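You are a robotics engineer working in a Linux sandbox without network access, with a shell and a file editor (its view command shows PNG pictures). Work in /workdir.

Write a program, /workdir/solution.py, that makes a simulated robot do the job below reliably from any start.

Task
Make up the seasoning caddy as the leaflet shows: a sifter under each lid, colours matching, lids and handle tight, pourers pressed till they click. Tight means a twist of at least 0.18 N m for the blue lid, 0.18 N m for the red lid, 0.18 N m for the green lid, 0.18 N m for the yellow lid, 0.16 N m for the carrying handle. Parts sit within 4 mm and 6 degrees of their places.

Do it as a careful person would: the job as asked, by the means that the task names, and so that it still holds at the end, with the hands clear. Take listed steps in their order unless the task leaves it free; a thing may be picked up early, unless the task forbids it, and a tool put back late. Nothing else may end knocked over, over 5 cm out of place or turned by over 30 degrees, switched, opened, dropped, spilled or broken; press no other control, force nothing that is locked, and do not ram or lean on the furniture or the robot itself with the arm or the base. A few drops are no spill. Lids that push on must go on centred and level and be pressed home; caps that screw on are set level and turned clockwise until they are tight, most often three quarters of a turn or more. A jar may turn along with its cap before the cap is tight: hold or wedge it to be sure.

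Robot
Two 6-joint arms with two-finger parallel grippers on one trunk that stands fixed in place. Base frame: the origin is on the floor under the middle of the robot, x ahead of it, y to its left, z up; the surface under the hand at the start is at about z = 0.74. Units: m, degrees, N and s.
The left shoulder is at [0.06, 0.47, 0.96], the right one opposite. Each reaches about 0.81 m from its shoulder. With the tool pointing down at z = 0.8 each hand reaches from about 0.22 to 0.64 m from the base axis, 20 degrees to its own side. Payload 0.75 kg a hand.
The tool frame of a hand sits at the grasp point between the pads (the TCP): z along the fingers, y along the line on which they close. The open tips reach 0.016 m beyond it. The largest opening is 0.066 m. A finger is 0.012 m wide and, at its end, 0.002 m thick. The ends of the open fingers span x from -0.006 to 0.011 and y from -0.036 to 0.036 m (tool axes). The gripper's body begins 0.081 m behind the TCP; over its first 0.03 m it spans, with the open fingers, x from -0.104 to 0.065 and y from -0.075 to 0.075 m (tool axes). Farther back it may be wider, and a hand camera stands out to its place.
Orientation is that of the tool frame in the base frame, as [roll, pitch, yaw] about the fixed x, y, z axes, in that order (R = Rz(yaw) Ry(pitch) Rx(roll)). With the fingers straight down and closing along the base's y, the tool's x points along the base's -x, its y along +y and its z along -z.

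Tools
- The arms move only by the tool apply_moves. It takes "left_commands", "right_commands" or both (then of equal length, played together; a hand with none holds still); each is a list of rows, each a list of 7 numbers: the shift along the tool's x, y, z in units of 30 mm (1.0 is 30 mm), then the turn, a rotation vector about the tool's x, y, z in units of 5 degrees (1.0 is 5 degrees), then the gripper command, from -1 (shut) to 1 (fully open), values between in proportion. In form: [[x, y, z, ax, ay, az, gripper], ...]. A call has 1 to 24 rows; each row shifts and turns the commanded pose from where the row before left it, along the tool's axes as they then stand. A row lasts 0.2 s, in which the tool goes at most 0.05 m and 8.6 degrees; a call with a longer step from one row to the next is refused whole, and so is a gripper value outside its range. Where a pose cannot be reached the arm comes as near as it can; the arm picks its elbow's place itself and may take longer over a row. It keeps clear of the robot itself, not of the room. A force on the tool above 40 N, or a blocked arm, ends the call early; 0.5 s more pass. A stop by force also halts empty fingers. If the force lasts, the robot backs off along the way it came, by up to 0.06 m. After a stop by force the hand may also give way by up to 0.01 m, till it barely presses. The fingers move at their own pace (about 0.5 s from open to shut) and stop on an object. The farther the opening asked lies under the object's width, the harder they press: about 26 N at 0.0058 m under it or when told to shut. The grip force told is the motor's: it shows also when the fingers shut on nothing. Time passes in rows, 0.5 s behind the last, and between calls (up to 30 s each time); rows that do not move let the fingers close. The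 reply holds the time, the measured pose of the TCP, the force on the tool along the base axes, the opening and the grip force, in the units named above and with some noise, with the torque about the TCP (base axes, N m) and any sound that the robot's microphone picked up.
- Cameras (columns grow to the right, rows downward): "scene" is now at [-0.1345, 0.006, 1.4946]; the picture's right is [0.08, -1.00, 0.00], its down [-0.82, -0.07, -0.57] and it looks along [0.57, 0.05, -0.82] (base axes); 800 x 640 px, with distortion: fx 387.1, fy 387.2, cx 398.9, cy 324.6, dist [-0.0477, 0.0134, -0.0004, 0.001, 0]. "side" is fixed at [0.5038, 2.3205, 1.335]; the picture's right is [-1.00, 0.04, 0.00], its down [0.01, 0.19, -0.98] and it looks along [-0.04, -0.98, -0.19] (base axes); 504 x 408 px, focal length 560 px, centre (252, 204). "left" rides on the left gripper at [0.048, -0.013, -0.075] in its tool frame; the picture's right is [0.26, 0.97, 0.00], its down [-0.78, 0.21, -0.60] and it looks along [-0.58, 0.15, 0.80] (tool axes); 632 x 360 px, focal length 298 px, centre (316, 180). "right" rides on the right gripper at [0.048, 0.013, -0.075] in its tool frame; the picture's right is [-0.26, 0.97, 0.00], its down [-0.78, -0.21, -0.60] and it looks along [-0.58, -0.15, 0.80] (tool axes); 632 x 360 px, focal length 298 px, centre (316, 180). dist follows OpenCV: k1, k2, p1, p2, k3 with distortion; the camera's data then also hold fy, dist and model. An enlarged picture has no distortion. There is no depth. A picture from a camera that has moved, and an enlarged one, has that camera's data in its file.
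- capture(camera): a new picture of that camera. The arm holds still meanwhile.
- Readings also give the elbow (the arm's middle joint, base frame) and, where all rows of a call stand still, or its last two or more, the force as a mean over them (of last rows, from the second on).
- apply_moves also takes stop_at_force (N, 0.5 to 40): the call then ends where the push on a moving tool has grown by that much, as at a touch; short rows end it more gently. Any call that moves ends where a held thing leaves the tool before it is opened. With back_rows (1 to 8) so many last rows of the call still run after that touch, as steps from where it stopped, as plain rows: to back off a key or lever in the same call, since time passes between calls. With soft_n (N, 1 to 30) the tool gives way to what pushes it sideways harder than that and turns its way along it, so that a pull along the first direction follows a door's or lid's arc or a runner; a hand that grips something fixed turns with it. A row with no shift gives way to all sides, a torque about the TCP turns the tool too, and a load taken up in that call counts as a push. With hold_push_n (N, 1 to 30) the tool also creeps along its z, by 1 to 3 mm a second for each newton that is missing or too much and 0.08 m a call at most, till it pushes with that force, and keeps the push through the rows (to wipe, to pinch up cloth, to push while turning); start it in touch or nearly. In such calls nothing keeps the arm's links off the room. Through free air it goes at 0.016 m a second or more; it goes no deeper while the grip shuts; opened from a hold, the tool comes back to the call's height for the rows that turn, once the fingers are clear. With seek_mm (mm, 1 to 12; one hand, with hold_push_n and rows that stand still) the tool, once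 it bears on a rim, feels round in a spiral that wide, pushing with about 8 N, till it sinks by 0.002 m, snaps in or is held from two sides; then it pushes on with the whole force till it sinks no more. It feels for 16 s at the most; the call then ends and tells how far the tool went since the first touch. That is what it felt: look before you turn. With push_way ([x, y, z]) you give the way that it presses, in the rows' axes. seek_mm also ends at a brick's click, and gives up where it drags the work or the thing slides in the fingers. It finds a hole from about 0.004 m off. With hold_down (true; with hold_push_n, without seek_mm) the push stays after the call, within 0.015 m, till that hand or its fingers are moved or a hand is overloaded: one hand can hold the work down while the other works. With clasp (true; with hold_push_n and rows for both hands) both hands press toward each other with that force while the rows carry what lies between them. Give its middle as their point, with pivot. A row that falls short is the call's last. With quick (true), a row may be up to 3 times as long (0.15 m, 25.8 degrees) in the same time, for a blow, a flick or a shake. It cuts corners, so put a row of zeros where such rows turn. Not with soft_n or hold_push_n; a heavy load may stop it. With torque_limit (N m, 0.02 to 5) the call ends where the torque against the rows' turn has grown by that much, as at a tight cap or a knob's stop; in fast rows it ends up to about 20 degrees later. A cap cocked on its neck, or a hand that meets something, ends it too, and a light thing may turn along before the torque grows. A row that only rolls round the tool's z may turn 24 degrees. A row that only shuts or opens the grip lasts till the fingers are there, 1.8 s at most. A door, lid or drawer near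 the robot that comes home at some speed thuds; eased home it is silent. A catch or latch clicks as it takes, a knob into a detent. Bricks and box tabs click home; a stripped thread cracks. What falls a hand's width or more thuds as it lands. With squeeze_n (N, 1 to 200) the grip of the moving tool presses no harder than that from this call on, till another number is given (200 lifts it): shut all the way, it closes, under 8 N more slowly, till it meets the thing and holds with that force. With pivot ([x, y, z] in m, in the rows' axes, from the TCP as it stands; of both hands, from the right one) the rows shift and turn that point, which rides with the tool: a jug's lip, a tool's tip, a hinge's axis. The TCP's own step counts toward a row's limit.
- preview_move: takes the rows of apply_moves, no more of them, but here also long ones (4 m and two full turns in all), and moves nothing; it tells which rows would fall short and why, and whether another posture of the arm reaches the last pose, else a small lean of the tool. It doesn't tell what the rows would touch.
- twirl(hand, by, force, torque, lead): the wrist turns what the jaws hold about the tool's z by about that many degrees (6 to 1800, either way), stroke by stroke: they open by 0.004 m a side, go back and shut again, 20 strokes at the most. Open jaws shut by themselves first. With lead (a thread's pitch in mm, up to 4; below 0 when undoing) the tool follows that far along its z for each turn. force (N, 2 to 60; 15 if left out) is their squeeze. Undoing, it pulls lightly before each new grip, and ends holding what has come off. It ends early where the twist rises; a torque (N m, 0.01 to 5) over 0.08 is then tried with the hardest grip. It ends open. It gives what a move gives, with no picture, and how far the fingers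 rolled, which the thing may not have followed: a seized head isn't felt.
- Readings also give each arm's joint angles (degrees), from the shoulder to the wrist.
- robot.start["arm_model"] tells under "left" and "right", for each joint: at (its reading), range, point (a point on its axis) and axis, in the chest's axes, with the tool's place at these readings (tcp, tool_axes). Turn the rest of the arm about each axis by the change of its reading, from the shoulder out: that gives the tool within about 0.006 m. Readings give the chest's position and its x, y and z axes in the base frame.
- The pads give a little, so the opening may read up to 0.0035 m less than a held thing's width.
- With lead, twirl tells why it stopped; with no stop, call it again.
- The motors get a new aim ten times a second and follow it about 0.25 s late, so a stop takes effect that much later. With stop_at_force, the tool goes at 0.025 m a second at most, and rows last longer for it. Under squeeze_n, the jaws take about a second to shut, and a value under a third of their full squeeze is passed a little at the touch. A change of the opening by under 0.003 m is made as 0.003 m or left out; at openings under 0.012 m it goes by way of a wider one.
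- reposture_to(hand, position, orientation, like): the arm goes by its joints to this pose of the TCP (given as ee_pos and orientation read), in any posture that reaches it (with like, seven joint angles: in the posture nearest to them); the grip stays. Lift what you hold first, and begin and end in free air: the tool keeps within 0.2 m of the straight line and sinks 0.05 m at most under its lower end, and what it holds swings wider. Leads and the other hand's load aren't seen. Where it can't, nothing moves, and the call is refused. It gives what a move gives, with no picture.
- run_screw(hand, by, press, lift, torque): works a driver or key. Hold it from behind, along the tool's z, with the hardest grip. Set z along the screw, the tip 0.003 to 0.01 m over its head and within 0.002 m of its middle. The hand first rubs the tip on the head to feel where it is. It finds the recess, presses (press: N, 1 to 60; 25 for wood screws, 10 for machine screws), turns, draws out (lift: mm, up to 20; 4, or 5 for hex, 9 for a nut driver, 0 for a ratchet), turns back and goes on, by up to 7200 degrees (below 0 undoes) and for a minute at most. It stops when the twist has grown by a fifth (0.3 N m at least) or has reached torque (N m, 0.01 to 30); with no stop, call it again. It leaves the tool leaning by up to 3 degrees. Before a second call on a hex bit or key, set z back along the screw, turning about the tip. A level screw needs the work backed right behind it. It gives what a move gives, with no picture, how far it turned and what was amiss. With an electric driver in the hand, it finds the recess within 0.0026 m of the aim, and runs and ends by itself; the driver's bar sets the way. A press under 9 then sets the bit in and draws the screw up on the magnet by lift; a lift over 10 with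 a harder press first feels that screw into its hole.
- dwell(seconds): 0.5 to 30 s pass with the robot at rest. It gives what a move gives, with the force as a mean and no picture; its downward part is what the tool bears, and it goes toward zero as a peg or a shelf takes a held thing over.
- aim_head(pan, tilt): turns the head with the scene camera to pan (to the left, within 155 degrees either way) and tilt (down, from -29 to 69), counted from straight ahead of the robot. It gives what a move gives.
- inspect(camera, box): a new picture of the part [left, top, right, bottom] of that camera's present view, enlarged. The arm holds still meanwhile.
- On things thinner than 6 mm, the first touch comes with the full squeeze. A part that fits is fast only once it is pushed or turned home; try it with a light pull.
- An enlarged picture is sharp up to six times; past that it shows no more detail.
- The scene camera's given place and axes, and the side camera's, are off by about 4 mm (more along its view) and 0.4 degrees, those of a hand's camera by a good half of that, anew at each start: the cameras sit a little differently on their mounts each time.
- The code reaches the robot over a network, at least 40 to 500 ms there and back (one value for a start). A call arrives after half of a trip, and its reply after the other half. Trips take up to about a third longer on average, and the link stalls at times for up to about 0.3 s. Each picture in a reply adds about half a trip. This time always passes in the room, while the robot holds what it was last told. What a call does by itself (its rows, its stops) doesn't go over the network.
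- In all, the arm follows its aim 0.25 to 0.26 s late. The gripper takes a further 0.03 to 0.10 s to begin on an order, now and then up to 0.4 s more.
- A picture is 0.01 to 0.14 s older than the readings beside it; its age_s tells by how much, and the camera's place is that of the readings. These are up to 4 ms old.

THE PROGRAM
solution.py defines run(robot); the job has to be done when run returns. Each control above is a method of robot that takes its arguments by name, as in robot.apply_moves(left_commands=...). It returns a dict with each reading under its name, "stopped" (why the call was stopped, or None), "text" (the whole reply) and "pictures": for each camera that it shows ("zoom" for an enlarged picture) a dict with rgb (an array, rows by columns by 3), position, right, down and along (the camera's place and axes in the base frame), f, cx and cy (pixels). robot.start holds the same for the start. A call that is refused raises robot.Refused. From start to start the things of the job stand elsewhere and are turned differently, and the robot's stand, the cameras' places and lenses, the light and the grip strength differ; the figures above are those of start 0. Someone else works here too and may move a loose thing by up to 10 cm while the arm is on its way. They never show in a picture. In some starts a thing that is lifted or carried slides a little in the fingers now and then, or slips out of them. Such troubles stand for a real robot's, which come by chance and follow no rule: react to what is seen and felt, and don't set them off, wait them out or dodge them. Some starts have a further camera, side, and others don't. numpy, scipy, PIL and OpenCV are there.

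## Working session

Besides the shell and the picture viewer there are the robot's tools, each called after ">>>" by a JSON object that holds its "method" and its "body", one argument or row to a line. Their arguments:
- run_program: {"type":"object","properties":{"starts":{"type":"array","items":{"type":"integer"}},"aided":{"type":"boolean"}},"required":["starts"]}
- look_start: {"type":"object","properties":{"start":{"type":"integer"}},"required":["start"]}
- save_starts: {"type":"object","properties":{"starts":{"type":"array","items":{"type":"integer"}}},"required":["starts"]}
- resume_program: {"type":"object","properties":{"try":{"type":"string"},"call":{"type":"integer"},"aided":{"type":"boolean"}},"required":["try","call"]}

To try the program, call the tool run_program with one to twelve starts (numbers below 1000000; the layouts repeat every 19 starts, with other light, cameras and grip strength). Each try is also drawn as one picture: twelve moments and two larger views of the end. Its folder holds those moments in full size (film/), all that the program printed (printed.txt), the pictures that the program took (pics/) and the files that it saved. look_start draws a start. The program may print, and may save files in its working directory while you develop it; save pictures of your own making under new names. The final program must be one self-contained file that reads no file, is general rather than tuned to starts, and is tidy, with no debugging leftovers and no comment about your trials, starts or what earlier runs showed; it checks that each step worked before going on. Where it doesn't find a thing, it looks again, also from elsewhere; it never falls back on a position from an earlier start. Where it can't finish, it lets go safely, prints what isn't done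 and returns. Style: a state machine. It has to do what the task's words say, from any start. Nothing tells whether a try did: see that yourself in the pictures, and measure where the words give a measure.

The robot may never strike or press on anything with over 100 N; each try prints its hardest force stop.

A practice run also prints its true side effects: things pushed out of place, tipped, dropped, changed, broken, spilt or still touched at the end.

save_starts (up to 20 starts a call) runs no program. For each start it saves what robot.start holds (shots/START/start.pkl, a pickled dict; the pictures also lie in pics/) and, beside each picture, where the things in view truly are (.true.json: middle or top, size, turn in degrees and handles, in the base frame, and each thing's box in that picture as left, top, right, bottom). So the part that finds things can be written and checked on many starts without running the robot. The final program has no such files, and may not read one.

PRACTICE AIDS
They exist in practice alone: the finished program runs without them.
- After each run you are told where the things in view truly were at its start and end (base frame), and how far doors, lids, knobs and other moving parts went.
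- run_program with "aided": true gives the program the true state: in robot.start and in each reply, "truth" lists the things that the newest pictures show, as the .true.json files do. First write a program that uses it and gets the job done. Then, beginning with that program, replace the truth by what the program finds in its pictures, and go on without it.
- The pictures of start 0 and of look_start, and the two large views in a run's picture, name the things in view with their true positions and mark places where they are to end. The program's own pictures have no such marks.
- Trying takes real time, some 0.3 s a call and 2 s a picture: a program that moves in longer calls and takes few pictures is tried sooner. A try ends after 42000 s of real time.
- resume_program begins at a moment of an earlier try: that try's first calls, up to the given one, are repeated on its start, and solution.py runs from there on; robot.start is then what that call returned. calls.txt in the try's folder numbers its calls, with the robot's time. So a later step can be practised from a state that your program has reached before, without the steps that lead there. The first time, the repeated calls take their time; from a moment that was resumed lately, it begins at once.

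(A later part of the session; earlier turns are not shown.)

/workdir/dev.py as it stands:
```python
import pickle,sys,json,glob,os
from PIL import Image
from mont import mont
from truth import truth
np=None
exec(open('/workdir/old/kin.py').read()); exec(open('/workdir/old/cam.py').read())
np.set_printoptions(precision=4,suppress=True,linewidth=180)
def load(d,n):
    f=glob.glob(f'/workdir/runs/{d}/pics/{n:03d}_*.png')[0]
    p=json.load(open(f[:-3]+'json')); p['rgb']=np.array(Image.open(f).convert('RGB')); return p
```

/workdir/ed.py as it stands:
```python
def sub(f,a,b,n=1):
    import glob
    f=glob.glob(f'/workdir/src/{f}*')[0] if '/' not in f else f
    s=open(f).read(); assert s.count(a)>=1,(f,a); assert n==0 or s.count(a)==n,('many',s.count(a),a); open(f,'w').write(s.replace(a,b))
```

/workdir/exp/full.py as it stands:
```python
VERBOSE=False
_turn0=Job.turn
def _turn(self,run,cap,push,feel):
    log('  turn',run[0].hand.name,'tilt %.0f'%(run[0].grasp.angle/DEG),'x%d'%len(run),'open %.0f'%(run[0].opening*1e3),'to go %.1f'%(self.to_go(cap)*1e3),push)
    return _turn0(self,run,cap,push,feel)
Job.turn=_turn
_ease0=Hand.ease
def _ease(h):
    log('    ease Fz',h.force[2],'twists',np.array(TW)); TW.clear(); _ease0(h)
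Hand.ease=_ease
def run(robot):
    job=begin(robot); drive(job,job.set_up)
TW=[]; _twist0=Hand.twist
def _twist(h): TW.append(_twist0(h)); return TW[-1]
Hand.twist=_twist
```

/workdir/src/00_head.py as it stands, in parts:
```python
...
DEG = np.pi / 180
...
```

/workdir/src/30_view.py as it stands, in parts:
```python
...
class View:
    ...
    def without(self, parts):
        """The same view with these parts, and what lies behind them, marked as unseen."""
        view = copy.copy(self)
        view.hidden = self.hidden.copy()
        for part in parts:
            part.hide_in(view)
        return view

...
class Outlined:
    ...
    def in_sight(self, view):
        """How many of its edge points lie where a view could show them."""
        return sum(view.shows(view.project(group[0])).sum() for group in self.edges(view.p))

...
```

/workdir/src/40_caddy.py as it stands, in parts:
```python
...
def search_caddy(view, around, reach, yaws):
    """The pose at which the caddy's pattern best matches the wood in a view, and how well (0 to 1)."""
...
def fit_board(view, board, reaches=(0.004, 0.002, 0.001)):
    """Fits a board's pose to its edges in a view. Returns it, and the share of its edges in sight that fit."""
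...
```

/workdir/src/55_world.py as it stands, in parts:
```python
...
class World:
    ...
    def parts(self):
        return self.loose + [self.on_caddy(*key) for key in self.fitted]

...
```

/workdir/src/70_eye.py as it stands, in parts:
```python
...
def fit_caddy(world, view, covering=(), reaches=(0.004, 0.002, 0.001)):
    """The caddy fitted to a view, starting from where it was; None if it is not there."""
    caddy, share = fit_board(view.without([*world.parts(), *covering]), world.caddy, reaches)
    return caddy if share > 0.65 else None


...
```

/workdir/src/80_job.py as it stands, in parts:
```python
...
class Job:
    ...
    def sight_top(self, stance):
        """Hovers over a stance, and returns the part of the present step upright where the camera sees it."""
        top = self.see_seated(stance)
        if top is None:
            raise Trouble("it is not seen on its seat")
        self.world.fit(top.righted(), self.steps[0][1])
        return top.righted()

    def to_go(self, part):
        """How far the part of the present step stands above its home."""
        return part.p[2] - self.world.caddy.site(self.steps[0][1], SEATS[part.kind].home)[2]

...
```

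```bash
cd /workdir && cat > tmp/e.py <<'EOF'
from ed import sub
sub('70','''def fit_caddy(world, view, covering=(), reaches=(0.004, 0.002, 0.001)):
    """The caddy fitted to a view, starting from where it was; None if it is not there."""
    caddy, share = fit_board(view.without([*world.parts(), *covering]), world.caddy, reaches)
    return caddy if share > 0.65 else None


''','')
sub('70','''    last = world.caddy
    if last.in_sight(view.without([*world.parts(), *covering])) < 50:
        return True
    found = fit_caddy(world, view, covering)
    if found is None:
        world.caddy = search_caddy(view.without(covering), last.p, 0.13, last.yaw + np.arange(-60, 61, 2) * DEG)[0]
        found = fit_caddy(world, view, covering, (0.008, 0.006, 0.004, 0.002, 0.001))
    world.caddy = found or last
    return found is not None
''','''    last, clear = world.caddy, view.without([*world.parts(), *covering])
    if last.in_sight(clear) < 50:
        return True
    world.caddy, share_here = fit_board(clear, last)
    if share_here > 0.65:
        return True
    world.caddy = search_caddy(view.without(covering), last.p, 0.13, last.yaw + np.arange(-60, 61, 2) * DEG)[0]
    moved, share = fit_board(view.without([*world.parts(), *covering]), world.caddy, (0.008, 0.006, 0.004, 0.002, 0.001))
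    world.caddy = moved if share > 0.65 else last
    return share > 0.65 or share_here > 0.45
''')
sub('80','''ATTEMPTS = 6
''','''# How far above its home a cap that has come tight may seem to stand; higher up, it has jammed on its thread.
HOME_TOLERANCE = 0.003
ATTEMPTS = 6
''')
sub('80','if tight and self.to_go(cap) < 0.0025:','if tight and self.to_go(cap) < HOME_TOLERANCE:')
sub('80','self.to_go(self.sight_top(hold)) > 0.0025:','self.to_go(self.sight_top(hold)) > HOME_TOLERANCE:')
EOF
PYTHONPATH=. python3 tmp/e.py && grep -n "fit_caddy" -r src exp/dev.py exp/full.py t8.py dv.py; python3 build.py exp/dev.py exp/full.py && rm -rf old/src_048 && cp -r src old/src_048 && cat t8.py | head -70
```

```text
from dv import *
def d(s): return '%s%d/%.0f'%(s.hand.name[0],round(s.grasp.angle/DEG),s.cost)+('h%.0f'%(s.grasp.height*1e3) if HH else '')
HH=False
def route(w,hand,part,a,b,tgt,others):
    rel=Relief(w,[part]); hand.q=a.q; hand.held=part.into(a.p,a.R)
    r=plan_route(hand,rel,hand.solve(a.p+.03*UP,a.R,a.q),hand.solve(b.p+.03*UP,b.R,b.q),width_at(part,a.grasp.height),others); hand.held=None
    return '' if r else '!ROUTE'
def dry(i,show=('jar','cruet','holder'),tight=False):
    w,hands=world_of(i); path=plan_slide(w)
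    if path: w.caddy=path[-1]
    t0=time.time(); line=[]
    for p,site in ASSEMBLY:
        S=SEATS[p.kind]; tgt=w.seat(p,site,S.rest); opts=[l for l in w.loose if (l.kind,l.colour)==(p.kind,p.colour)]
        if not opts: line.append('?'+str(p)); w.fit(w.seat(p,site,S.home),site); continue
        best=None
        for part in opts:
            rel=Relief(w,[part]); t=plan_transfer(hands,rel,part,tgt)
            if t and (best is None or t[0]<best[0][0]): best=(t,part)
        s=p.kind[0]+site[0]+':'
        if best:
            t,part=best; s+=d(t[1])+'>%.0f'%t[2].cost+route(w,t[1].hand,part,t[1],t[2],tgt,None)
            if viewpoint(Relief(w),t[1],part.mark,clearance(part,t[1])) is None: s+='!VIEW'
            if t[0]>8: s+='!'
        else:
            for part in opts:
                rel=Relief(w,[part]); r=plan_relay(w,hands,rel,part,tgt)
                if r: break
            s+='RELAY %s %.0f'%(d(r[1]),r[0]) if r else '!NONE'
        w.loose.remove(part); w.fit(w.seat(p,site,S.home),site)
        rel=Relief(w,[k for k in w.fitted if k[1]==site])
        if p.kind in('lid','handle') and tight:
            run=plan_stroke(hands,rel,tgt); s+=' S%sx%d'%(d(run[0]),len(run)) if run else ' !STROKE'
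        if p.kind=='lid' and tight:
            tt=plan_tightening(hands,rel,w.on_caddy('jar',site),w.on_caddy('lid',site)); s+=' T%s,%s=%.0f'%(d(tt[1]),d(tt[2][0]),tt[0]) if tt else ' !TIGHT'
        if p.kind=='pourer' and tight:
            o=plan_pick(hands,rel,w.on_caddy('pourer',site),PRESS); s+=' P'+d(o[0]) if o else ' !PRESS'
        if p.kind in show or '!' in s or 'RELAY' in s: line.append(s)
    print(i,' '.join(line),'%.0fs'%(time.time()-t0),flush=True)
if __name__=='__main__':
    for i in eval(sys.argv[1]): dry(i,*map(eval,sys.argv[2:]))
```

>>> {"method": "run_program", "body": {
  "starts": [63,65,54,55,56,58],
  "aided": true
}}

```text
start 63: the program ran to its end; ended at 557 s after 287 calls; force stops 0; side effects: none; picture: runs/048_start63/film.png
truly, at the start (base frame, m): bamboo caddy middle [0.492, 0.094, 0.761], turned 162.0 degrees; salt jar middle [0.513, 0.316, 0.779], turned 66.0 degrees; sifter middle [0.379, -0.238, 0.745], turned -170.0 degrees; chilli jar middle [0.425, 0.489, 0.779], turned -117.0 degrees; sifter middle [0.473, -0.258, 0.749], turned 56.0 degrees; pepper jar middle [0.448, 0.39, 0.779], turned -90.0 degrees; sifter middle [0.443, -0.323, 0.749], turned -108.0 degrees; cumin jar middle [0.533, 0.449, 0.779], turned -15.0 degrees; sifter middle [0.615, -0.271, 0.749], turned -148.0 degrees; soy cruet middle [0.606, 0.367, 0.796], turned 56.0 degrees; vinegar cruet middle [0.602, 0.465, 0.796], turned 67.0 degrees; toothpick holder middle [0.608, 0.299, 0.774], turned 58.0 degrees; blue lid middle [0.538, -0.165, 0.755], turned -90.0 degrees; red lid middle [0.45, -0.188, 0.755], turned 22.0 degrees; green lid middle [0.538, -0.335, 0.755], turned -90.0 degrees; yellow lid middle [0.538, -0.25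, 0.755], turned -90.0 degrees
truly, at the end (base frame, m): bamboo caddy middle [0.43, 0.071, 0.761], turned -3.0 degrees; salt jar middle [0.465, 0.21, 0.763], turned 174.0 degrees; sifter middle [0.379, -0.238, 0.745], turned -170.0 degrees; chilli jar middle [0.425, 0.489, 0.779], turned -117.0 degrees; sifter middle [0.473, -0.258, 0.749], turned 56.0 degrees; pepper jar middle [0.448, 0.39, 0.779], turned -90.0 degrees; sifter middle [0.443, -0.323, 0.749], turned -108.0 degrees; cumin jar middle [0.533, 0.449, 0.779], turned -15.0 degrees; sifter middle [0.615, -0.271, 0.749], turned -148.0 degrees; soy cruet middle [0.606, 0.367, 0.796], turned 56.0 degrees; vinegar cruet middle [0.602, 0.465, 0.796], turned 67.0 degrees; toothpick holder middle [0.608, 0.299, 0.774], turned 58.0 degrees; blue lid middle [0.538, -0.165, 0.755], turned -90.0 degrees; red lid middle [0.45, -0.188, 0.755], turned 22.0 degrees; green lid middle [0.538, -0.335, 0.755], turned -90.0 degrees; yellow lid middle [0.538, -0.25, 0.755], turned -90.0 degrees
blue jar: the caddy has moved
blue jar: the left hand was stopped: stopped in row 11 (left hand): the held thing left the tool; the commanded pose is now the measured one
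blue jar: it is nowhere to be seen
blue jar: it is nowhere to be seen
blue jar: it is nowhere to be seen
blue jar: it is nowhere to be seen
Not done: blue jar, red jar, green jar, yellow jar, sifter on the blue jar, sifter on the red jar, sifter on the green jar, sifter on the yellow jar, blue lid, red lid, green lid, yellow lid, black cruet, orange cruet, black pourer, orange pourer, holder, handle

start 65: the program ran to its end; ended at 572 s after 319 calls; force stops 0; side effects: none; picture: runs/048_start65/film.png
truly, at the start (base frame, m): bamboo caddy middle [0.424, -0.03, 0.761], turned -107.0 degrees; salt jar middle [0.4, 0.19, 0.779], turned -7.0 degrees; sifter middle [0.348, -0.251, 0.749], turned -90.0 degrees; chilli jar middle [0.273, 0.366, 0.775], turned -6.0 degrees; sifter middle [0.498, -0.357, 0.749], turned -2.0 degrees; pepper jar middle [0.364, 0.299, 0.779], turned -36.0 degrees; sifter middle [0.337, -0.317, 0.749], turned 134.0 degrees; cumin jar middle [0.436, 0.393, 0.779], turned 39.0 degrees; sifter middle [0.348, -0.449, 0.749], turned -90.0 degrees; soy cruet middle [0.522, 0.25, 0.796], turned 52.0 degrees; vinegar cruet middle [0.528, 0.375, 0.796], turned -90.0 degrees; toothpick holder middle [0.598, 0.374, 0.77], turned -165.0 degrees; blue lid middle [0.469, -0.271, 0.755], turned 62.0 degrees; red lid middle [0.523, -0.435, 0.755], turned -90.0 degrees; green lid middle [0.455, -0.445, 0.755], turned -79.0 degrees; yellow lid middle [0.407, -0.355, 0.755], turned -150.0 degrees
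truly, at the end (base frame, m): bamboo caddy middle [0.39, 0.044, 0.761], turned -8.0 degrees; salt jar middle [0.278, 0.019, 0.787], turned -27.0 degrees; sifter middle [0.348, -0.251, 0.749], turned -90.0 degrees; chilli jar middle [0.238, 0.416, 0.775], turned -10.0 degrees; sifter middle [0.498, -0.357, 0.749], turned -2.0 degrees; pepper jar middle [0.364, 0.299, 0.779], turned -36.0 degrees; sifter middle [0.337, -0.317, 0.749], turned 134.0 degrees; cumin jar middle [0.436, 0.393, 0.779], turned 39.0 degrees; sifter middle [0.348, -0.449, 0.749], turned -90.0 degrees; soy cruet middle [0.522, 0.25, 0.796], turned 52.0 degrees; vinegar cruet middle [0.528, 0.375, 0.796], turned -90.0 degrees; toothpick holder middle [0.598, 0.374, 0.77], turned -165.0 degrees; blue lid middle [0.469, -0.271, 0.755], turned 62.0 degrees; red lid middle [0.523, -0.435, 0.755], turned -90.0 degrees; green lid middle [0.455, -0.445, 0.755], turned -79.0 degrees; yellow lid middle [0.407, -0.355, 0.755], turned -150.0 degrees
blue jar: done
red jar: the left camera does not see it where it was
red jar: it is nowhere to be seen
red jar: it is nowhere to be seen
red jar: it is nowhere to be seen
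red jar: it is nowhere to be seen
red jar: it is nowhere to be seen
Not done: red jar, green jar, yellow jar, sifter on the blue jar, sifter on the red jar, sifter on the green jar, sifter on the yellow jar, blue lid, red lid, green lid, yellow lid, black cruet, orange cruet, black pourer, orange pourer, holder, handle

start 54: the program ran to its end; ended at 1883 s after 1105 calls; force stops 0; side effects: none; picture: runs/048_start54/film.png
truly, at the start (base frame, m): bamboo caddy middle [0.531, 0.006, 0.761], turned -88.0 degrees; salt jar middle [0.538, 0.255, 0.779], turned -90.0 degrees; sifter middle [0.44, -0.208, 0.749], turned -93.0 degrees; chilli jar middle [0.451, 0.409, 0.779], turned 48.0 degrees; sifter middle [0.634, -0.331, 0.749], turned -98.0 degrees; pepper jar middle [0.448, 0.34, 0.779], turned -90.0 degrees; sifter middle [0.415, -0.399, 0.749], turned 140.0 degrees; cumin jar middle [0.373, 0.231, 0.775], turned 88.0 degrees; sifter middle [0.437, -0.276, 0.749], turned 118.0 degrees; soy cruet middle [0.628, 0.34, 0.796], turned -90.0 degrees; vinegar cruet middle [0.628, 0.425, 0.796], turned -90.0 degrees; toothpick holder middle [0.605, 0.245, 0.774], turned -78.0 degrees; blue lid middle [0.529, -0.227, 0.755], turned -93.0 degrees; red lid middle [0.604, -0.401, 0.755], turned -93.0 degrees; green lid middle [0.519, -0.397, 0.755], turned -93.0 degrees; yellow lid middle [0.524, -0.312, 0.755], turned -93.0 degrees
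truly, at the end (base frame, m): bamboo caddy middle [0.432, 0.072, 0.761], turned -11.0 degrees; salt jar middle [0.319, 0.056, 0.787], turned -37.0 degrees; chilli jar middle [0.39, 0.04, 0.787], turned 139.0 degrees; pepper jar middle [0.461, 0.027, 0.787], turned 54.0 degrees; cumin jar middle [0.532, 0.013, 0.787], turned -78.0 degrees; soy cruet middle [0.334, 0.129, 0.804], turned -128.0 degrees; vinegar cruet middle [0.544, 0.089, 0.804], turned -129.0 degrees; toothpick holder middle [0.489, 0.101, 0.782], turned -98.0 degrees; blue lid middle [0.319, 0.056, 0.818], turned -3.0 degrees; red lid middle [0.39, 0.04, 0.818], turned -11.0 degrees; green lid middle [0.461, 0.027, 0.818], turned 43.0 degrees; yellow lid middle [0.532, 0.013, 0.818], turned 117.0 degrees; black pourer middle [0.334, 0.129, 0.867], turned 91.0 degrees; orange pourer middle [0.544, 0.089, 0.867], turned 24.0 degrees; carrying handle middle [0.426, 0.103, 0.841], turned -71.0 degrees
blue jar: done
red jar: done
green jar: the left camera does not see it where it was
green jar: done
yellow jar: done
sifter on the blue jar: done
sifter on the red jar: done
sifter on the green jar: done
sifter on the yellow jar: done
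blue lid: done
red lid: done
green lid: done
yellow lid: done
black cruet: done
orange cruet: done
black pourer: done
orange pourer: done
holder: done
handle: done
The caddy is made up.

start 55: the program crashed; ended at 0 s after 1 calls; force stops 0; side effects: none; picture: runs/048_start55/film.png
truly, at the start (base frame, m): bamboo caddy middle [0.457, -0.03, 0.761], turned -89.0 degrees; salt jar middle [0.483, 0.201, 0.779], turned -85.0 degrees; sifter middle [0.398, -0.251, 0.749], turned -90.0 degrees; chilli jar middle [0.394, 0.374, 0.779], turned 176.0 degrees; sifter middle [0.417, -0.311, 0.749], turned -75.0 degrees; pepper jar middle [0.385, 0.277, 0.779], turned -85.0 degrees; sifter middle [0.398, -0.383, 0.749], turned -90.0 degrees; cumin jar middle [0.467, 0.37, 0.779], turned -85.0 degrees; sifter middle [0.398, -0.449, 0.749], turned -90.0 degrees; soy cruet middle [0.543, 0.295, 0.796], turned -99.0 degrees; vinegar cruet middle [0.556, 0.379, 0.796], turned -85.0 degrees; toothpick holder middle [0.572, 0.209, 0.774], turned -85.0 degrees; blue lid middle [0.499, -0.251, 0.755], turned 121.0 degrees; red lid middle [0.601, -0.412, 0.755], turned -141.0 degrees; green lid middle [0.523, -0.447, 0.755], turned 2.0 degrees; yellow lid middle [0.488, -0.35, 0.755], turned -90.0 degrees
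truly, at the end (base frame, m): bamboo caddy middle [0.457, -0.03, 0.761], turned -89.0 degrees; salt jar middle [0.483, 0.201, 0.779], turned -85.0 degrees; sifter middle [0.398, -0.251, 0.749], turned -90.0 degrees; chilli jar middle [0.394, 0.374, 0.779], turned 176.0 degrees; sifter middle [0.417, -0.311, 0.749], turned -75.0 degrees; pepper jar middle [0.385, 0.277, 0.779], turned -85.0 degrees; sifter middle [0.398, -0.383, 0.749], turned -90.0 degrees; cumin jar middle [0.467, 0.37, 0.779], turned -85.0 degrees; sifter middle [0.398, -0.449, 0.749], turned -90.0 degrees; soy cruet middle [0.543, 0.295, 0.796], turned -99.0 degrees; vinegar cruet middle [0.556, 0.379, 0.796], turned -85.0 degrees; toothpick holder middle [0.572, 0.209, 0.774], turned -85.0 degrees; blue lid middle [0.499, -0.251, 0.755], turned 121.0 degrees; red lid middle [0.601, -0.412, 0.755], turned -141.0 degrees; green lid middle [0.523, -0.447, 0.755], turned 2.0 degrees; yellow lid middle [0.488, -0.35, 0.755], turned -90.0 degrees
blue jar: it found no way there; nothing moved
Traceback (most recent call last):
  File "solution.py", line 2538, in run
    job=begin(robot); drive(job,job.set_up)
                      ~~~~~^^^^^^^^^^^^^^^^
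  File "solution.py", line 2508, in drive
    if name in('fetch','place','screw','press','tighten','recover','finish','relay','search'): checkpoint(job,name+' '+job.doing())
                                                                                               ~~~~~~~~~~^^^^^^^^^^^^^^^^^^^^^^^^^^
  File "solution.py", line 2422, in checkpoint
    wide=job.eye.wide; job.eye.wide=copy.copy(wide); job.eye.wide.rgb=job.eye.wide.hidden=job.eye.wide.raw=None; pickle.dump(job,open(f'ck_{job.robot.n}.pkl','wb')); job.eye.wide=wide; log('checkpoint',name,'%dMB'%(__import__('resource').getrusage(0).ru_maxrss//1024))
                                                     ^^^^^^^^^^^^^^^^
AttributeError: 'NoneType' object has no attribute 'rgb' and no __dict__ for setting new attributes

start 56: the program ran to its end; ended at 2021 s after 1045 calls; force stops 0; side effects: none; picture: runs/048_start56/film.png
truly, at the start (base frame, m): bamboo caddy middle [0.446, 0.024, 0.761], turned -49.0 degrees; salt jar middle [0.464, 0.247, 0.779], turned 23.0 degrees; sifter middle [0.329, -0.294, 0.745], turned 51.0 degrees; chilli jar middle [0.398, 0.425, 0.779], turned -90.0 degrees; sifter middle [0.398, -0.267, 0.749], turned -90.0 degrees; pepper jar middle [0.389, 0.306, 0.779], turned 92.0 degrees; sifter middle [0.398, -0.333, 0.749], turned -90.0 degrees; cumin jar middle [0.487, 0.434, 0.779], turned 13.0 degrees; sifter middle [0.398, -0.399, 0.749], turned -90.0 degrees; soy cruet middle [0.552, 0.348, 0.796], turned -33.0 degrees; vinegar cruet middle [0.578, 0.425, 0.796], turned -90.0 degrees; toothpick holder middle [0.586, 0.228, 0.774], turned -141.0 degrees; blue lid middle [0.488, -0.215, 0.755], turned -90.0 degrees; red lid middle [0.59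, -0.374, 0.755], turned -28.0 degrees; green lid middle [0.495, -0.402, 0.755], turned -37.0 degrees; yellow lid middle [0.458, -0.308, 0.755], turned 106.0 degrees
truly, at the end (base frame, m): bamboo caddy middle [0.393, 0.067, 0.761], turned -10.0 degrees; salt jar middle [0.281, 0.051, 0.787], turned 86.0 degrees; chilli jar middle [0.352, 0.037, 0.787], turned -74.0 degrees; sifter middle [0.281, 0.051, 0.821], turned 20.0 degrees; pepper jar middle [0.423, 0.023, 0.787], turned 124.0 degrees; sifter middle [0.352, 0.037, 0.821], turned 98.0 degrees; cumin jar middle [0.494, 0.01, 0.787], turned 107.0 degrees; soy cruet middle [0.293, 0.123, 0.804], turned -73.0 degrees; vinegar cruet middle [0.507, 0.084, 0.804], turned -129.0 degrees; toothpick holder middle [0.449, 0.097, 0.782], turned -161.0 degrees; blue lid middle [0.281, 0.051, 0.818], turned 5.0 degrees; red lid middle [0.352, 0.037, 0.818], turned 129.0 degrees; green lid middle [0.423, 0.023, 0.818], turned -7.0 degrees; yellow lid middle [0.494, 0.01, 0.818], turned -71.0 degrees; black pourer middle [0.293, 0.123, 0.867], turned 31.0 degrees; orange pourer middle [0.507, 0.084, 0.867], turned 120.0 degrees
blue jar: done
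red jar: done
green jar: done
yellow jar: done
sifter on the blue jar: done
sifter on the red jar: done
sifter on the green jar: done
sifter on the yellow jar: done
blue lid: done
red lid: done
green lid: done
yellow lid: done
black cruet: done
orange cruet: done
black pourer: done
orange pourer: done
holder: done
handle: done
The caddy is made up.

start 58: the program ran to its end; ended at 1967 s after 1040 calls; force stops 0; side effects: none; picture: runs/048_start58/film.png
truly, at the start (base frame, m): bamboo caddy middle [0.452, 0.16, 0.761], turned -177.0 degrees; salt jar middle [0.488, 0.305, 0.779], turned -90.0 degrees; sifter middle [0.398, -0.151, 0.749], turned -90.0 degrees; chilli jar middle [0.384, 0.466, 0.779], turned -155.0 degrees; sifter middle [0.398, -0.217, 0.749], turned -90.0 degrees; pepper jar middle [0.376, 0.38, 0.779], turned -91.0 degrees; sifter middle [0.388, -0.328, 0.749], turned 85.0 degrees; cumin jar middle [0.488, 0.475, 0.779], turned -90.0 degrees; sifter middle [0.325, -0.182, 0.745], turned -35.0 degrees; soy cruet middle [0.549, 0.37, 0.796], turned -13.0 degrees; vinegar cruet middle [0.578, 0.475, 0.796], turned -90.0 degrees; toothpick holder middle [0.561, 0.287, 0.774], turned 18.0 degrees; blue lid middle [0.488, -0.165, 0.755], turned -90.0 degrees; red lid middle [0.589, -0.337, 0.755], turned 3.0 degrees; green lid middle [0.495, -0.276, 0.755], turned 76.0 degrees; yellow lid middle [0.564, -0.25, 0.755], turned 93.0 degrees
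truly, at the end (base frame, m): bamboo caddy middle [0.396, 0.081, 0.761], turned -9.0 degrees; salt jar middle [0.282, 0.06, 0.787], turned -43.0 degrees; chilli jar middle [0.355, 0.05, 0.787], turned -142.0 degrees; pepper jar middle [0.424, 0.036, 0.787], turned -65.0 degrees; cumin jar middle [0.497, 0.026, 0.787], turned 105.0 degrees; soy cruet middle [0.295, 0.136, 0.804], turned -52.0 degrees; vinegar cruet middle [0.508, 0.099, 0.804], turned -130.0 degrees; toothpick holder middle [0.451, 0.112, 0.782], turned -6.0 degrees; blue lid middle [0.282, 0.06, 0.818], turned 35.0 degrees; red lid middle [0.355, 0.05, 0.818], turned 96.0 degrees; green lid middle [0.424, 0.036, 0.818], turned -178.0 degrees; yellow lid middle [0.497, 0.026, 0.818], turned -2.0 degrees; black pourer middle [0.295, 0.136, 0.867], turned 149.0 degrees; orange pourer middle [0.508, 0.099, 0.867], turned 106.0 degrees; carrying handle middle [0.389, 0.112, 0.841], turned -40.0 degrees
blue jar: done
red jar: done
green jar: done
yellow jar: done
sifter on the blue jar: done
sifter on the red jar: done
sifter on the green jar: done
sifter on the yellow jar: done
blue lid: done
red lid: done
green lid: done
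yellow lid: done
black cruet: done
orange cruet: done
black pourer: done
orange pourer: done
holder: done
handle: done
The caddy is made up.
```

```bash
cd /workdir && cat src/20_arm.py; cat runs/048_start55/calls.txt | cut -c1-400; tail -30 runs/048_start63/dev.log | cut -c1-220
```

```text
# ---------------------------------------------------------------- arms

UPPER_ARM = np.array([0.05955, 0.0, 0.3])
FOREARM = 0.3
TOOL = 0.1996
OPEN = 0.066
# The readings hold only while the elbow stays well bent.
JOINT_LOW = np.array([-170, -100, 35, -150, -100, -171]) * DEG
JOINT_HIGH = np.array([170, 69, 165, 150, 121, 171]) * DEG
LEAST_BEND = 10 * DEG
WRIST_DOWN, WRIST_UP = np.array([[0, 0, 0, 0, 1.0, 0], [0, 0, 0, 0, -1.0, 0]])
STIFFNESS = np.array([70.0, 146.0, 140.0, 25.0, 35.0, 18.0])
FRICTION_PLAY = np.array([0.22, 0.70, 0.42, 0.12, 0.18, 0.35]) * DEG
STILL = np.array([0.04, 0.05, 0.08, 0.1, 0.1, 0.2]) * DEG
# Calibration: five joint offsets, shift and turn of the base, shift and turn of the camera.
CALIBRATION_SPREAD = np.concatenate([np.array([1, 1, 5, 4, 4]) * DEG, [0.01] * 3, np.array([0.5, 0.5, 2]) * DEG,
                                     [0.003] * 3, [0.3 * DEG] * 3])


def chain(q):
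    """TCP, tool axes, joint points and joint axes, from the shoulder, for the joint angles q."""
    waist = rot_z(q[0])
    upper = waist @ rot_y(q[1])
    fore = upper @ rot_y(q[2])
    elbow = upper @ UPPER_ARM
    wrist = elbow + FOREARM * fore[:, 2]
    rolled = fore @ rot_z(q[3])
    R = rolled @ rot_y(q[4]) @ rot_z(q[5])
    points = np.array([0 * elbow, 0 * elbow, elbow, wrist, wrist, wrist])
    axes = np.array([UP, waist[:, 1], waist[:, 1], fore[:, 2], rolled[:, 1], R[:, 2]])
    return wrist + TOOL * R[:, 2], R, points, axes


def inverse(p, R, near):
    """Joint angles for a pose from the shoulder, with the wrist bent and rolled as in near; None if out of reach."""
    wrist = p - TOOL * R[:, 2]
    upper, bend = norm(UPPER_ARM), np.arctan2(UPPER_ARM[0], UPPER_ARM[2])
    c = (wrist @ wrist - upper ** 2 - FOREARM ** 2) / (2 * upper * FOREARM)
    if abs(c) > 1:
        return None
    e = np.arccos(c)
    waist = bearing(wrist)
    shoulder = (np.arctan2(norm(wrist[:2]), wrist[2]) - bend
                - np.arctan2(FOREARM * np.sin(e), upper + FOREARM * np.cos(e)))
    M = (rot_z(waist) @ rot_y(shoulder + e + bend)).T @ R
    way = 1.0 if near[4] > 0 else -1.0
    return np.array([waist, shoulder, e + bend, np.arctan2(way * M[1, 2], way * M[0, 2]),
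                     way * np.arccos(np.clip(M[2, 2], -1, 1)),
                     near[5] + wrap(np.arctan2(way * M[2, 1], -way * M[2, 0]) - near[5])])


def wrench_torques(q, force, torque=(0, 0, 0)):
    """The joint torques with which the tool exerts this force and torque at the TCP."""
    p, _, points, axes = chain(q)
    return np.cross(axes, p - points) @ np.asarray(force, float) + axes @ np.asarray(torque, float)


def sag(q):
    """How far each motor's aim must lead its joint to bear the arm's weight."""
    _, R, points, axes = chain(q)
    upper, fore, tool = (axes @ np.cross(v, 9.81 * UP) for v in (points[2], points[3] - points[2], R[:, 2]))
    return np.array([0, 0.2 * upper[1] + 0.225 * fore[1] - 0.2, 0.2 * fore[2], 0.07 * tool[3], 0.025 * tool[4], 0]) * DEG


class Arm:
    """One arm: its calibrated kinematics, and moves that make up for its soft, rubbing joints."""

    def __init__(self, robot, name):
        self.robot, self.name = robot, name
        self.side = 1.0 if name == "right" else -1.0
        model = robot.start["arm_model"][name]
        self.shoulder = np.array(robot.start["chest position"]) + model["point"][1]
        self.calibration = np.zeros(len(CALIBRATION_SPREAD))
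        self.lens = np.array([0.0477, 0.0126 * self.side, -0.0752])
        along = unit([-0.5769, -0.1528 * self.side, 0.8024])
        right = unit(np.cross(along, -UP))
        self.lens_axes = np.stack([right, np.cross(along, right), along], 1) * [-1, -1, 1]
        self.opening = OPEN
        self.heard_click = False
        self.play = np.stack([0 * FRICTION_PLAY, FRICTION_PLAY], 1)
        self.play_spread = np.tile(np.eye(2) * (0.12 * DEG) ** 2, (6, 1, 1))
        self.read(robot.start)
        self.aim = self.q + sag(self.q)

    # -- kinematics

    def read(self, reply):
        get = lambda key: np.array(reply[f"{self.name}_{key}"], float)
        angles = get("joint angles")[[0, 1, 3, 4, 5, 6]] * DEG * [self.side, 1, 1, self.side, 1, self.side]
        # The TCP's reading is finer than the rounded joint readings, so it sharpens them.
        p, _, points, axes = chain(angles)
        J = np.cross(axes, p - points).T
        self.q = angles + J.T @ np.linalg.solve(J @ J.T + 0.01 * np.eye(3), get("ee_pos") - self.shoulder - p)
        self.width, self.grip_force = float(get("grip_width")), float(get("grip_force"))
        self.force, self.torque = get("force"), get("ft_torque")
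        self.heard_click |= "snap" in reply["text"]

    def pose(self, q=None, calibration=None):
        """Where the TCP truly is at the joint readings q, and its axes."""
        c = self.calibration if calibration is None else calibration
        p, R = chain((self.q if q is None else q) + np.r_[0, c[:5]])[:2]
        base = rot(c[8:11])
        return self.shoulder + c[5:8] + base @ p, base @ R

    def mount(self, calibration=None):
        """The camera's place and axes in the tool frame."""
        c = self.calibration if calibration is None else calibration
        return self.lens + c[11:14], self.lens_axes @ rot(c[14:17])

    def camera(self, q=None, calibration=None):
        p, R = self.pose(q, calibration)
        lens, axes = self.mount(calibration)
        return p + R @ lens, R @ axes

    def solve(self, p, R, near=WRIST_DOWN, margin=0.0):
        """The joint readings that put the TCP truly at this pose, the wrist as in near; or None."""
        c = self.calibration
        base = rot(c[8:11])
        q = inverse(base.T @ (p - self.shoulder - c[5:8]), base.T @ R, near + np.r_[0, c[:5]])
        if q is None:
            return None
        q -= np.r_[0, c[:5]]
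        within = np.all(q > JOINT_LOW + margin) and np.all(q < JOINT_HIGH - margin)
        return q if within and abs(q[4]) > LEAST_BEND + margin else None

    def path(self, poses, start=None):
        """Joint readings along a list of poses, or None if one is out of reach."""
        qs = [self.q if start is None else start]
        for p, R in poses:
            qs.append(self.solve(p, R, qs[-1]))
            if qs[-1] is None:
                return None
        return qs[1:]

    # -- moves

    def lead(self, q, force=(0, 0, 0), torque=(0, 0, 0)):
        """How far the aims lead the joints, friction apart, when the tool exerts this force and torque."""
        return sag(q) + wrench_torques(q, force, torque) / STIFFNESS

    def send(self, aims, openings=None, **options):
        """Runs the motors' aims through these joint angles, a row each."""
        rows, ends = [], []
        last = self.aim
        for k, aim in enumerate(aims):
            (p0, R0), (p1, R1) = chain(last)[:2], chain(aim)[:2]
            turn = max(norm(rot_vector(R0.T @ R1)), np.abs(aim - last).max() / 2)
            parts = int(max(1, np.ceil(norm(p1 - p0) / 0.045), np.ceil(turn / (8 * DEG))))
            if openings is not None:
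                self.opening = openings[k]
            for q in np.linspace(last, aim, parts + 1)[1:]:
                p1, R1 = chain(q)[:2]
                rows.append([*(R0.T @ (p1 - p0) / 0.03), *(rot_vector(R0.T @ R1) / (5 * DEG)),
                             np.clip(2 * self.opening / OPEN - 1, -1, 1)])
                ends.append(q)
                p0, R0 = p1, R1
            last = aim
        for k in range(0, len(rows), 24):
            commands = {f"{self.name}_commands": np.array(rows[k:k + 24]).tolist()}
            reply = self.robot.apply_moves(**commands, **options)
            self.read(reply)
            self.aim = ends[k:k + 24][-1]
            if reply["stopped"]:
                self.find_aim()
                return reply["stopped"]
            if "leant on" in reply["text"]:
                return "it leant on something"
        return None

    def find_aim(self):
        """Works out the motors' aims from the force reading, after a call was cut short."""
        _, _, points, axes = chain(self.q)
        torques = np.r_[np.cross(axes[:3], points[3] - points[:3]) @ self.force, axes[3:] @ self.torque]
        self.aim = self.q + sag(self.q) - torques / STIFFNESS

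    def follow(self, qs, force=(0, 0, 0), torque=(0, 0, 0), free=True, **options):
        """Moves through the joint readings qs, a row each. Returns why it was stopped, or None."""
        aims, first, last = [], self.q, self.q
            ahead = qs[min(k + 1, len(qs) - 1)] - last
            moving = np.abs(ahead) > STILL
            way = np.sign(ahead) * moving if k == 0 else np.where(moving, np.sign(ahead), way)
            aims.append(q + self.lead(q, force, torque) + self.play[:, 0] + way * self.play[:, 1])
            last = np.where(moving, q, last)
        stopped = self.send(aims, **options)
        if free and not stopped:
            self.learn_play(way * (way * (self.q - first) > 0.12 * DEG))
        return stopped

    def learn_play(self, way):
        """Learns from the joints that have just slid how far their aims must lead: a bias, and friction."""
        self.play_spread[:, 0, 0] += (0.05 * DEG) ** 2
        for j in np.nonzero(way)[0]:
            h, spread = np.array([1.0, way[j]]), self.play_spread[j]
            surprise = (self.aim - self.q - self.lead(self.q))[j] - h @ self.play[j]
            gain = spread @ h / (h @ spread @ h + (0.15 * DEG) ** 2)
            self.play[j] += gain * np.clip(surprise, -0.5 * DEG, 0.5 * DEG)
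            self.play_spread[j] = spread - np.outer(gain, h @ spread)

    def line(self, p, R=None, step=0.03, turn=6 * DEG):
        """Joint readings along a straight, eased move to this pose, or None."""
        p0, R0 = self.pose()
        vector = np.zeros(3) if R is None else rot_vector(R @ R0.T)
        count = int(max(1, np.ceil(1.3 * norm(p - p0) / step), np.ceil(1.3 * norm(vector) / turn)))
        return self.path([(p0 + s * (p - p0), rot(s * vector) @ R0) for s in eased(count)])

    def sparing_waist(self, q, point):
        """Joint readings that put a point of the tool where q does, but spare the waist a step too fine for it."""
        step = q[0] - self.q[0]
        if abs(step) > 0.4 * DEG:
            return q
        _, _, points, axes = chain(q)
        J = np.vstack([np.cross(axes, point - self.shoulder - points).T, 0.05 * axes.T])
        return q + step * np.r_[-1, np.linalg.lstsq(J[:, 1:], J[:, 0], rcond=None)[0]]

    def swing(self, q):
        """Goes to the joint readings q by the joints, through free air."""
        return self.follow(joint_steps(self.q, q))

    def restart(self, q):
        """Goes to q by an absolute order, after which the motors' aims are known exactly."""
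        aim = q + self.lead(q)
        p, R = chain(aim)[:2]
        like = np.insert(aim * [self.side, 1, 1, self.side, 1, self.side], 2, 0) / DEG
        self.read(self.robot.reposture_to(
            hand=self.name, position=(p + self.shoulder).tolist(), like=like.tolist(),
            orientation=Rotation.from_matrix(R).as_euler("xyz", degrees=True).tolist()))
        self.aim = aim

    def grip(self, opening, **options):
        return self.send([self.aim], [opening], **options)


def eased(count):
    """Shares of a move after each of its rows, slower at both ends."""
    s = np.linspace(0, 1, count + 1)[1:]
    return s - 0.6 * np.sin(2 * np.pi * s) / (2 * np.pi) if count > 2 else s


def joint_steps(a, b):
    """Joint readings along an eased move from a to b, a row each."""
    rows = max(norm(chain(b)[0] - chain(a)[0]) / 0.027, np.abs(b - a).max() / (5 * DEG))
    return [a + s * (b - a) for s in eased(int(np.ceil(rows)))]
[65 144s]   caddy scene True [ 0.55 -0.03  0.02] [448.12 154.33 162.74]
[81 184s]   caddy scene True [-2.09  3.37  8.97] [426.03  87.7    1.7 ]
[98 219s]   caddy scene True [3.24 4.41 1.14] [429.27  82.11  -2.16]
[98 219s] checkpoint fetch blue jar 224MB
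[100 231s]   refind blue jar [-0.18 -0.   -0.05] turn 0 plain 0.91 TRUE-est [  2.8 -11.9   0.1] tilt 0/0
[106 239s] checkpoint place blue jar 224MB
[107 242s] TEXT ['stopped in row 11 (left hand): the held thing left the tool; the commanded pose is now the measured one']
[107 242s] TROUBLE place blue jar the left hand was stopped: stopped in row 11 (left hand): the held thing left the tool; the commanded pose is now the measured one
[107 242s] checkpoint recover blue jar 224MB
[108 243s]     ease Fz -0.5 twists []
[118 256s]   caddy scene True [-0.04 -0.08  0.01] [429.24  82.03  -2.15]
[118 256s] checkpoint fetch blue jar 224MB
[118 256s] checkpoint search blue jar 224MB
[156 328s] TROUBLE search blue jar it is nowhere to be seen
[156 328s] checkpoint recover blue jar 224MB
[161 330s]   caddy scene True [-0.  0. -0.] [429.23  82.03  -2.15]
[161 330s] checkpoint fetch blue jar 224MB
[161 330s] checkpoint search blue jar 224MB
[199 405s] TROUBLE search blue jar it is nowhere to be seen
[199 405s] checkpoint recover blue jar 224MB
[204 406s]   caddy scene True [ 0. -0.  0.] [429.24  82.03  -2.15]
[204 406s] checkpoint fetch blue jar 224MB
[204 406s] checkpoint search blue jar 224MB
[242 480s] TROUBLE search blue jar it is nowhere to be seen
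[242 480s] checkpoint recover blue jar 224MB
[247 482s]   caddy scene True [ 0. -0. -0.] [429.24  82.03  -2.15]
[247 482s] checkpoint fetch blue jar 224MB
[247 482s] checkpoint search blue jar 224MB
[285 555s] TROUBLE search blue jar it is nowhere to be seen
[285 555s] checkpoint recover blue jar 224MBcat: runs/048_start55/calls.txt: No such file or directory
```

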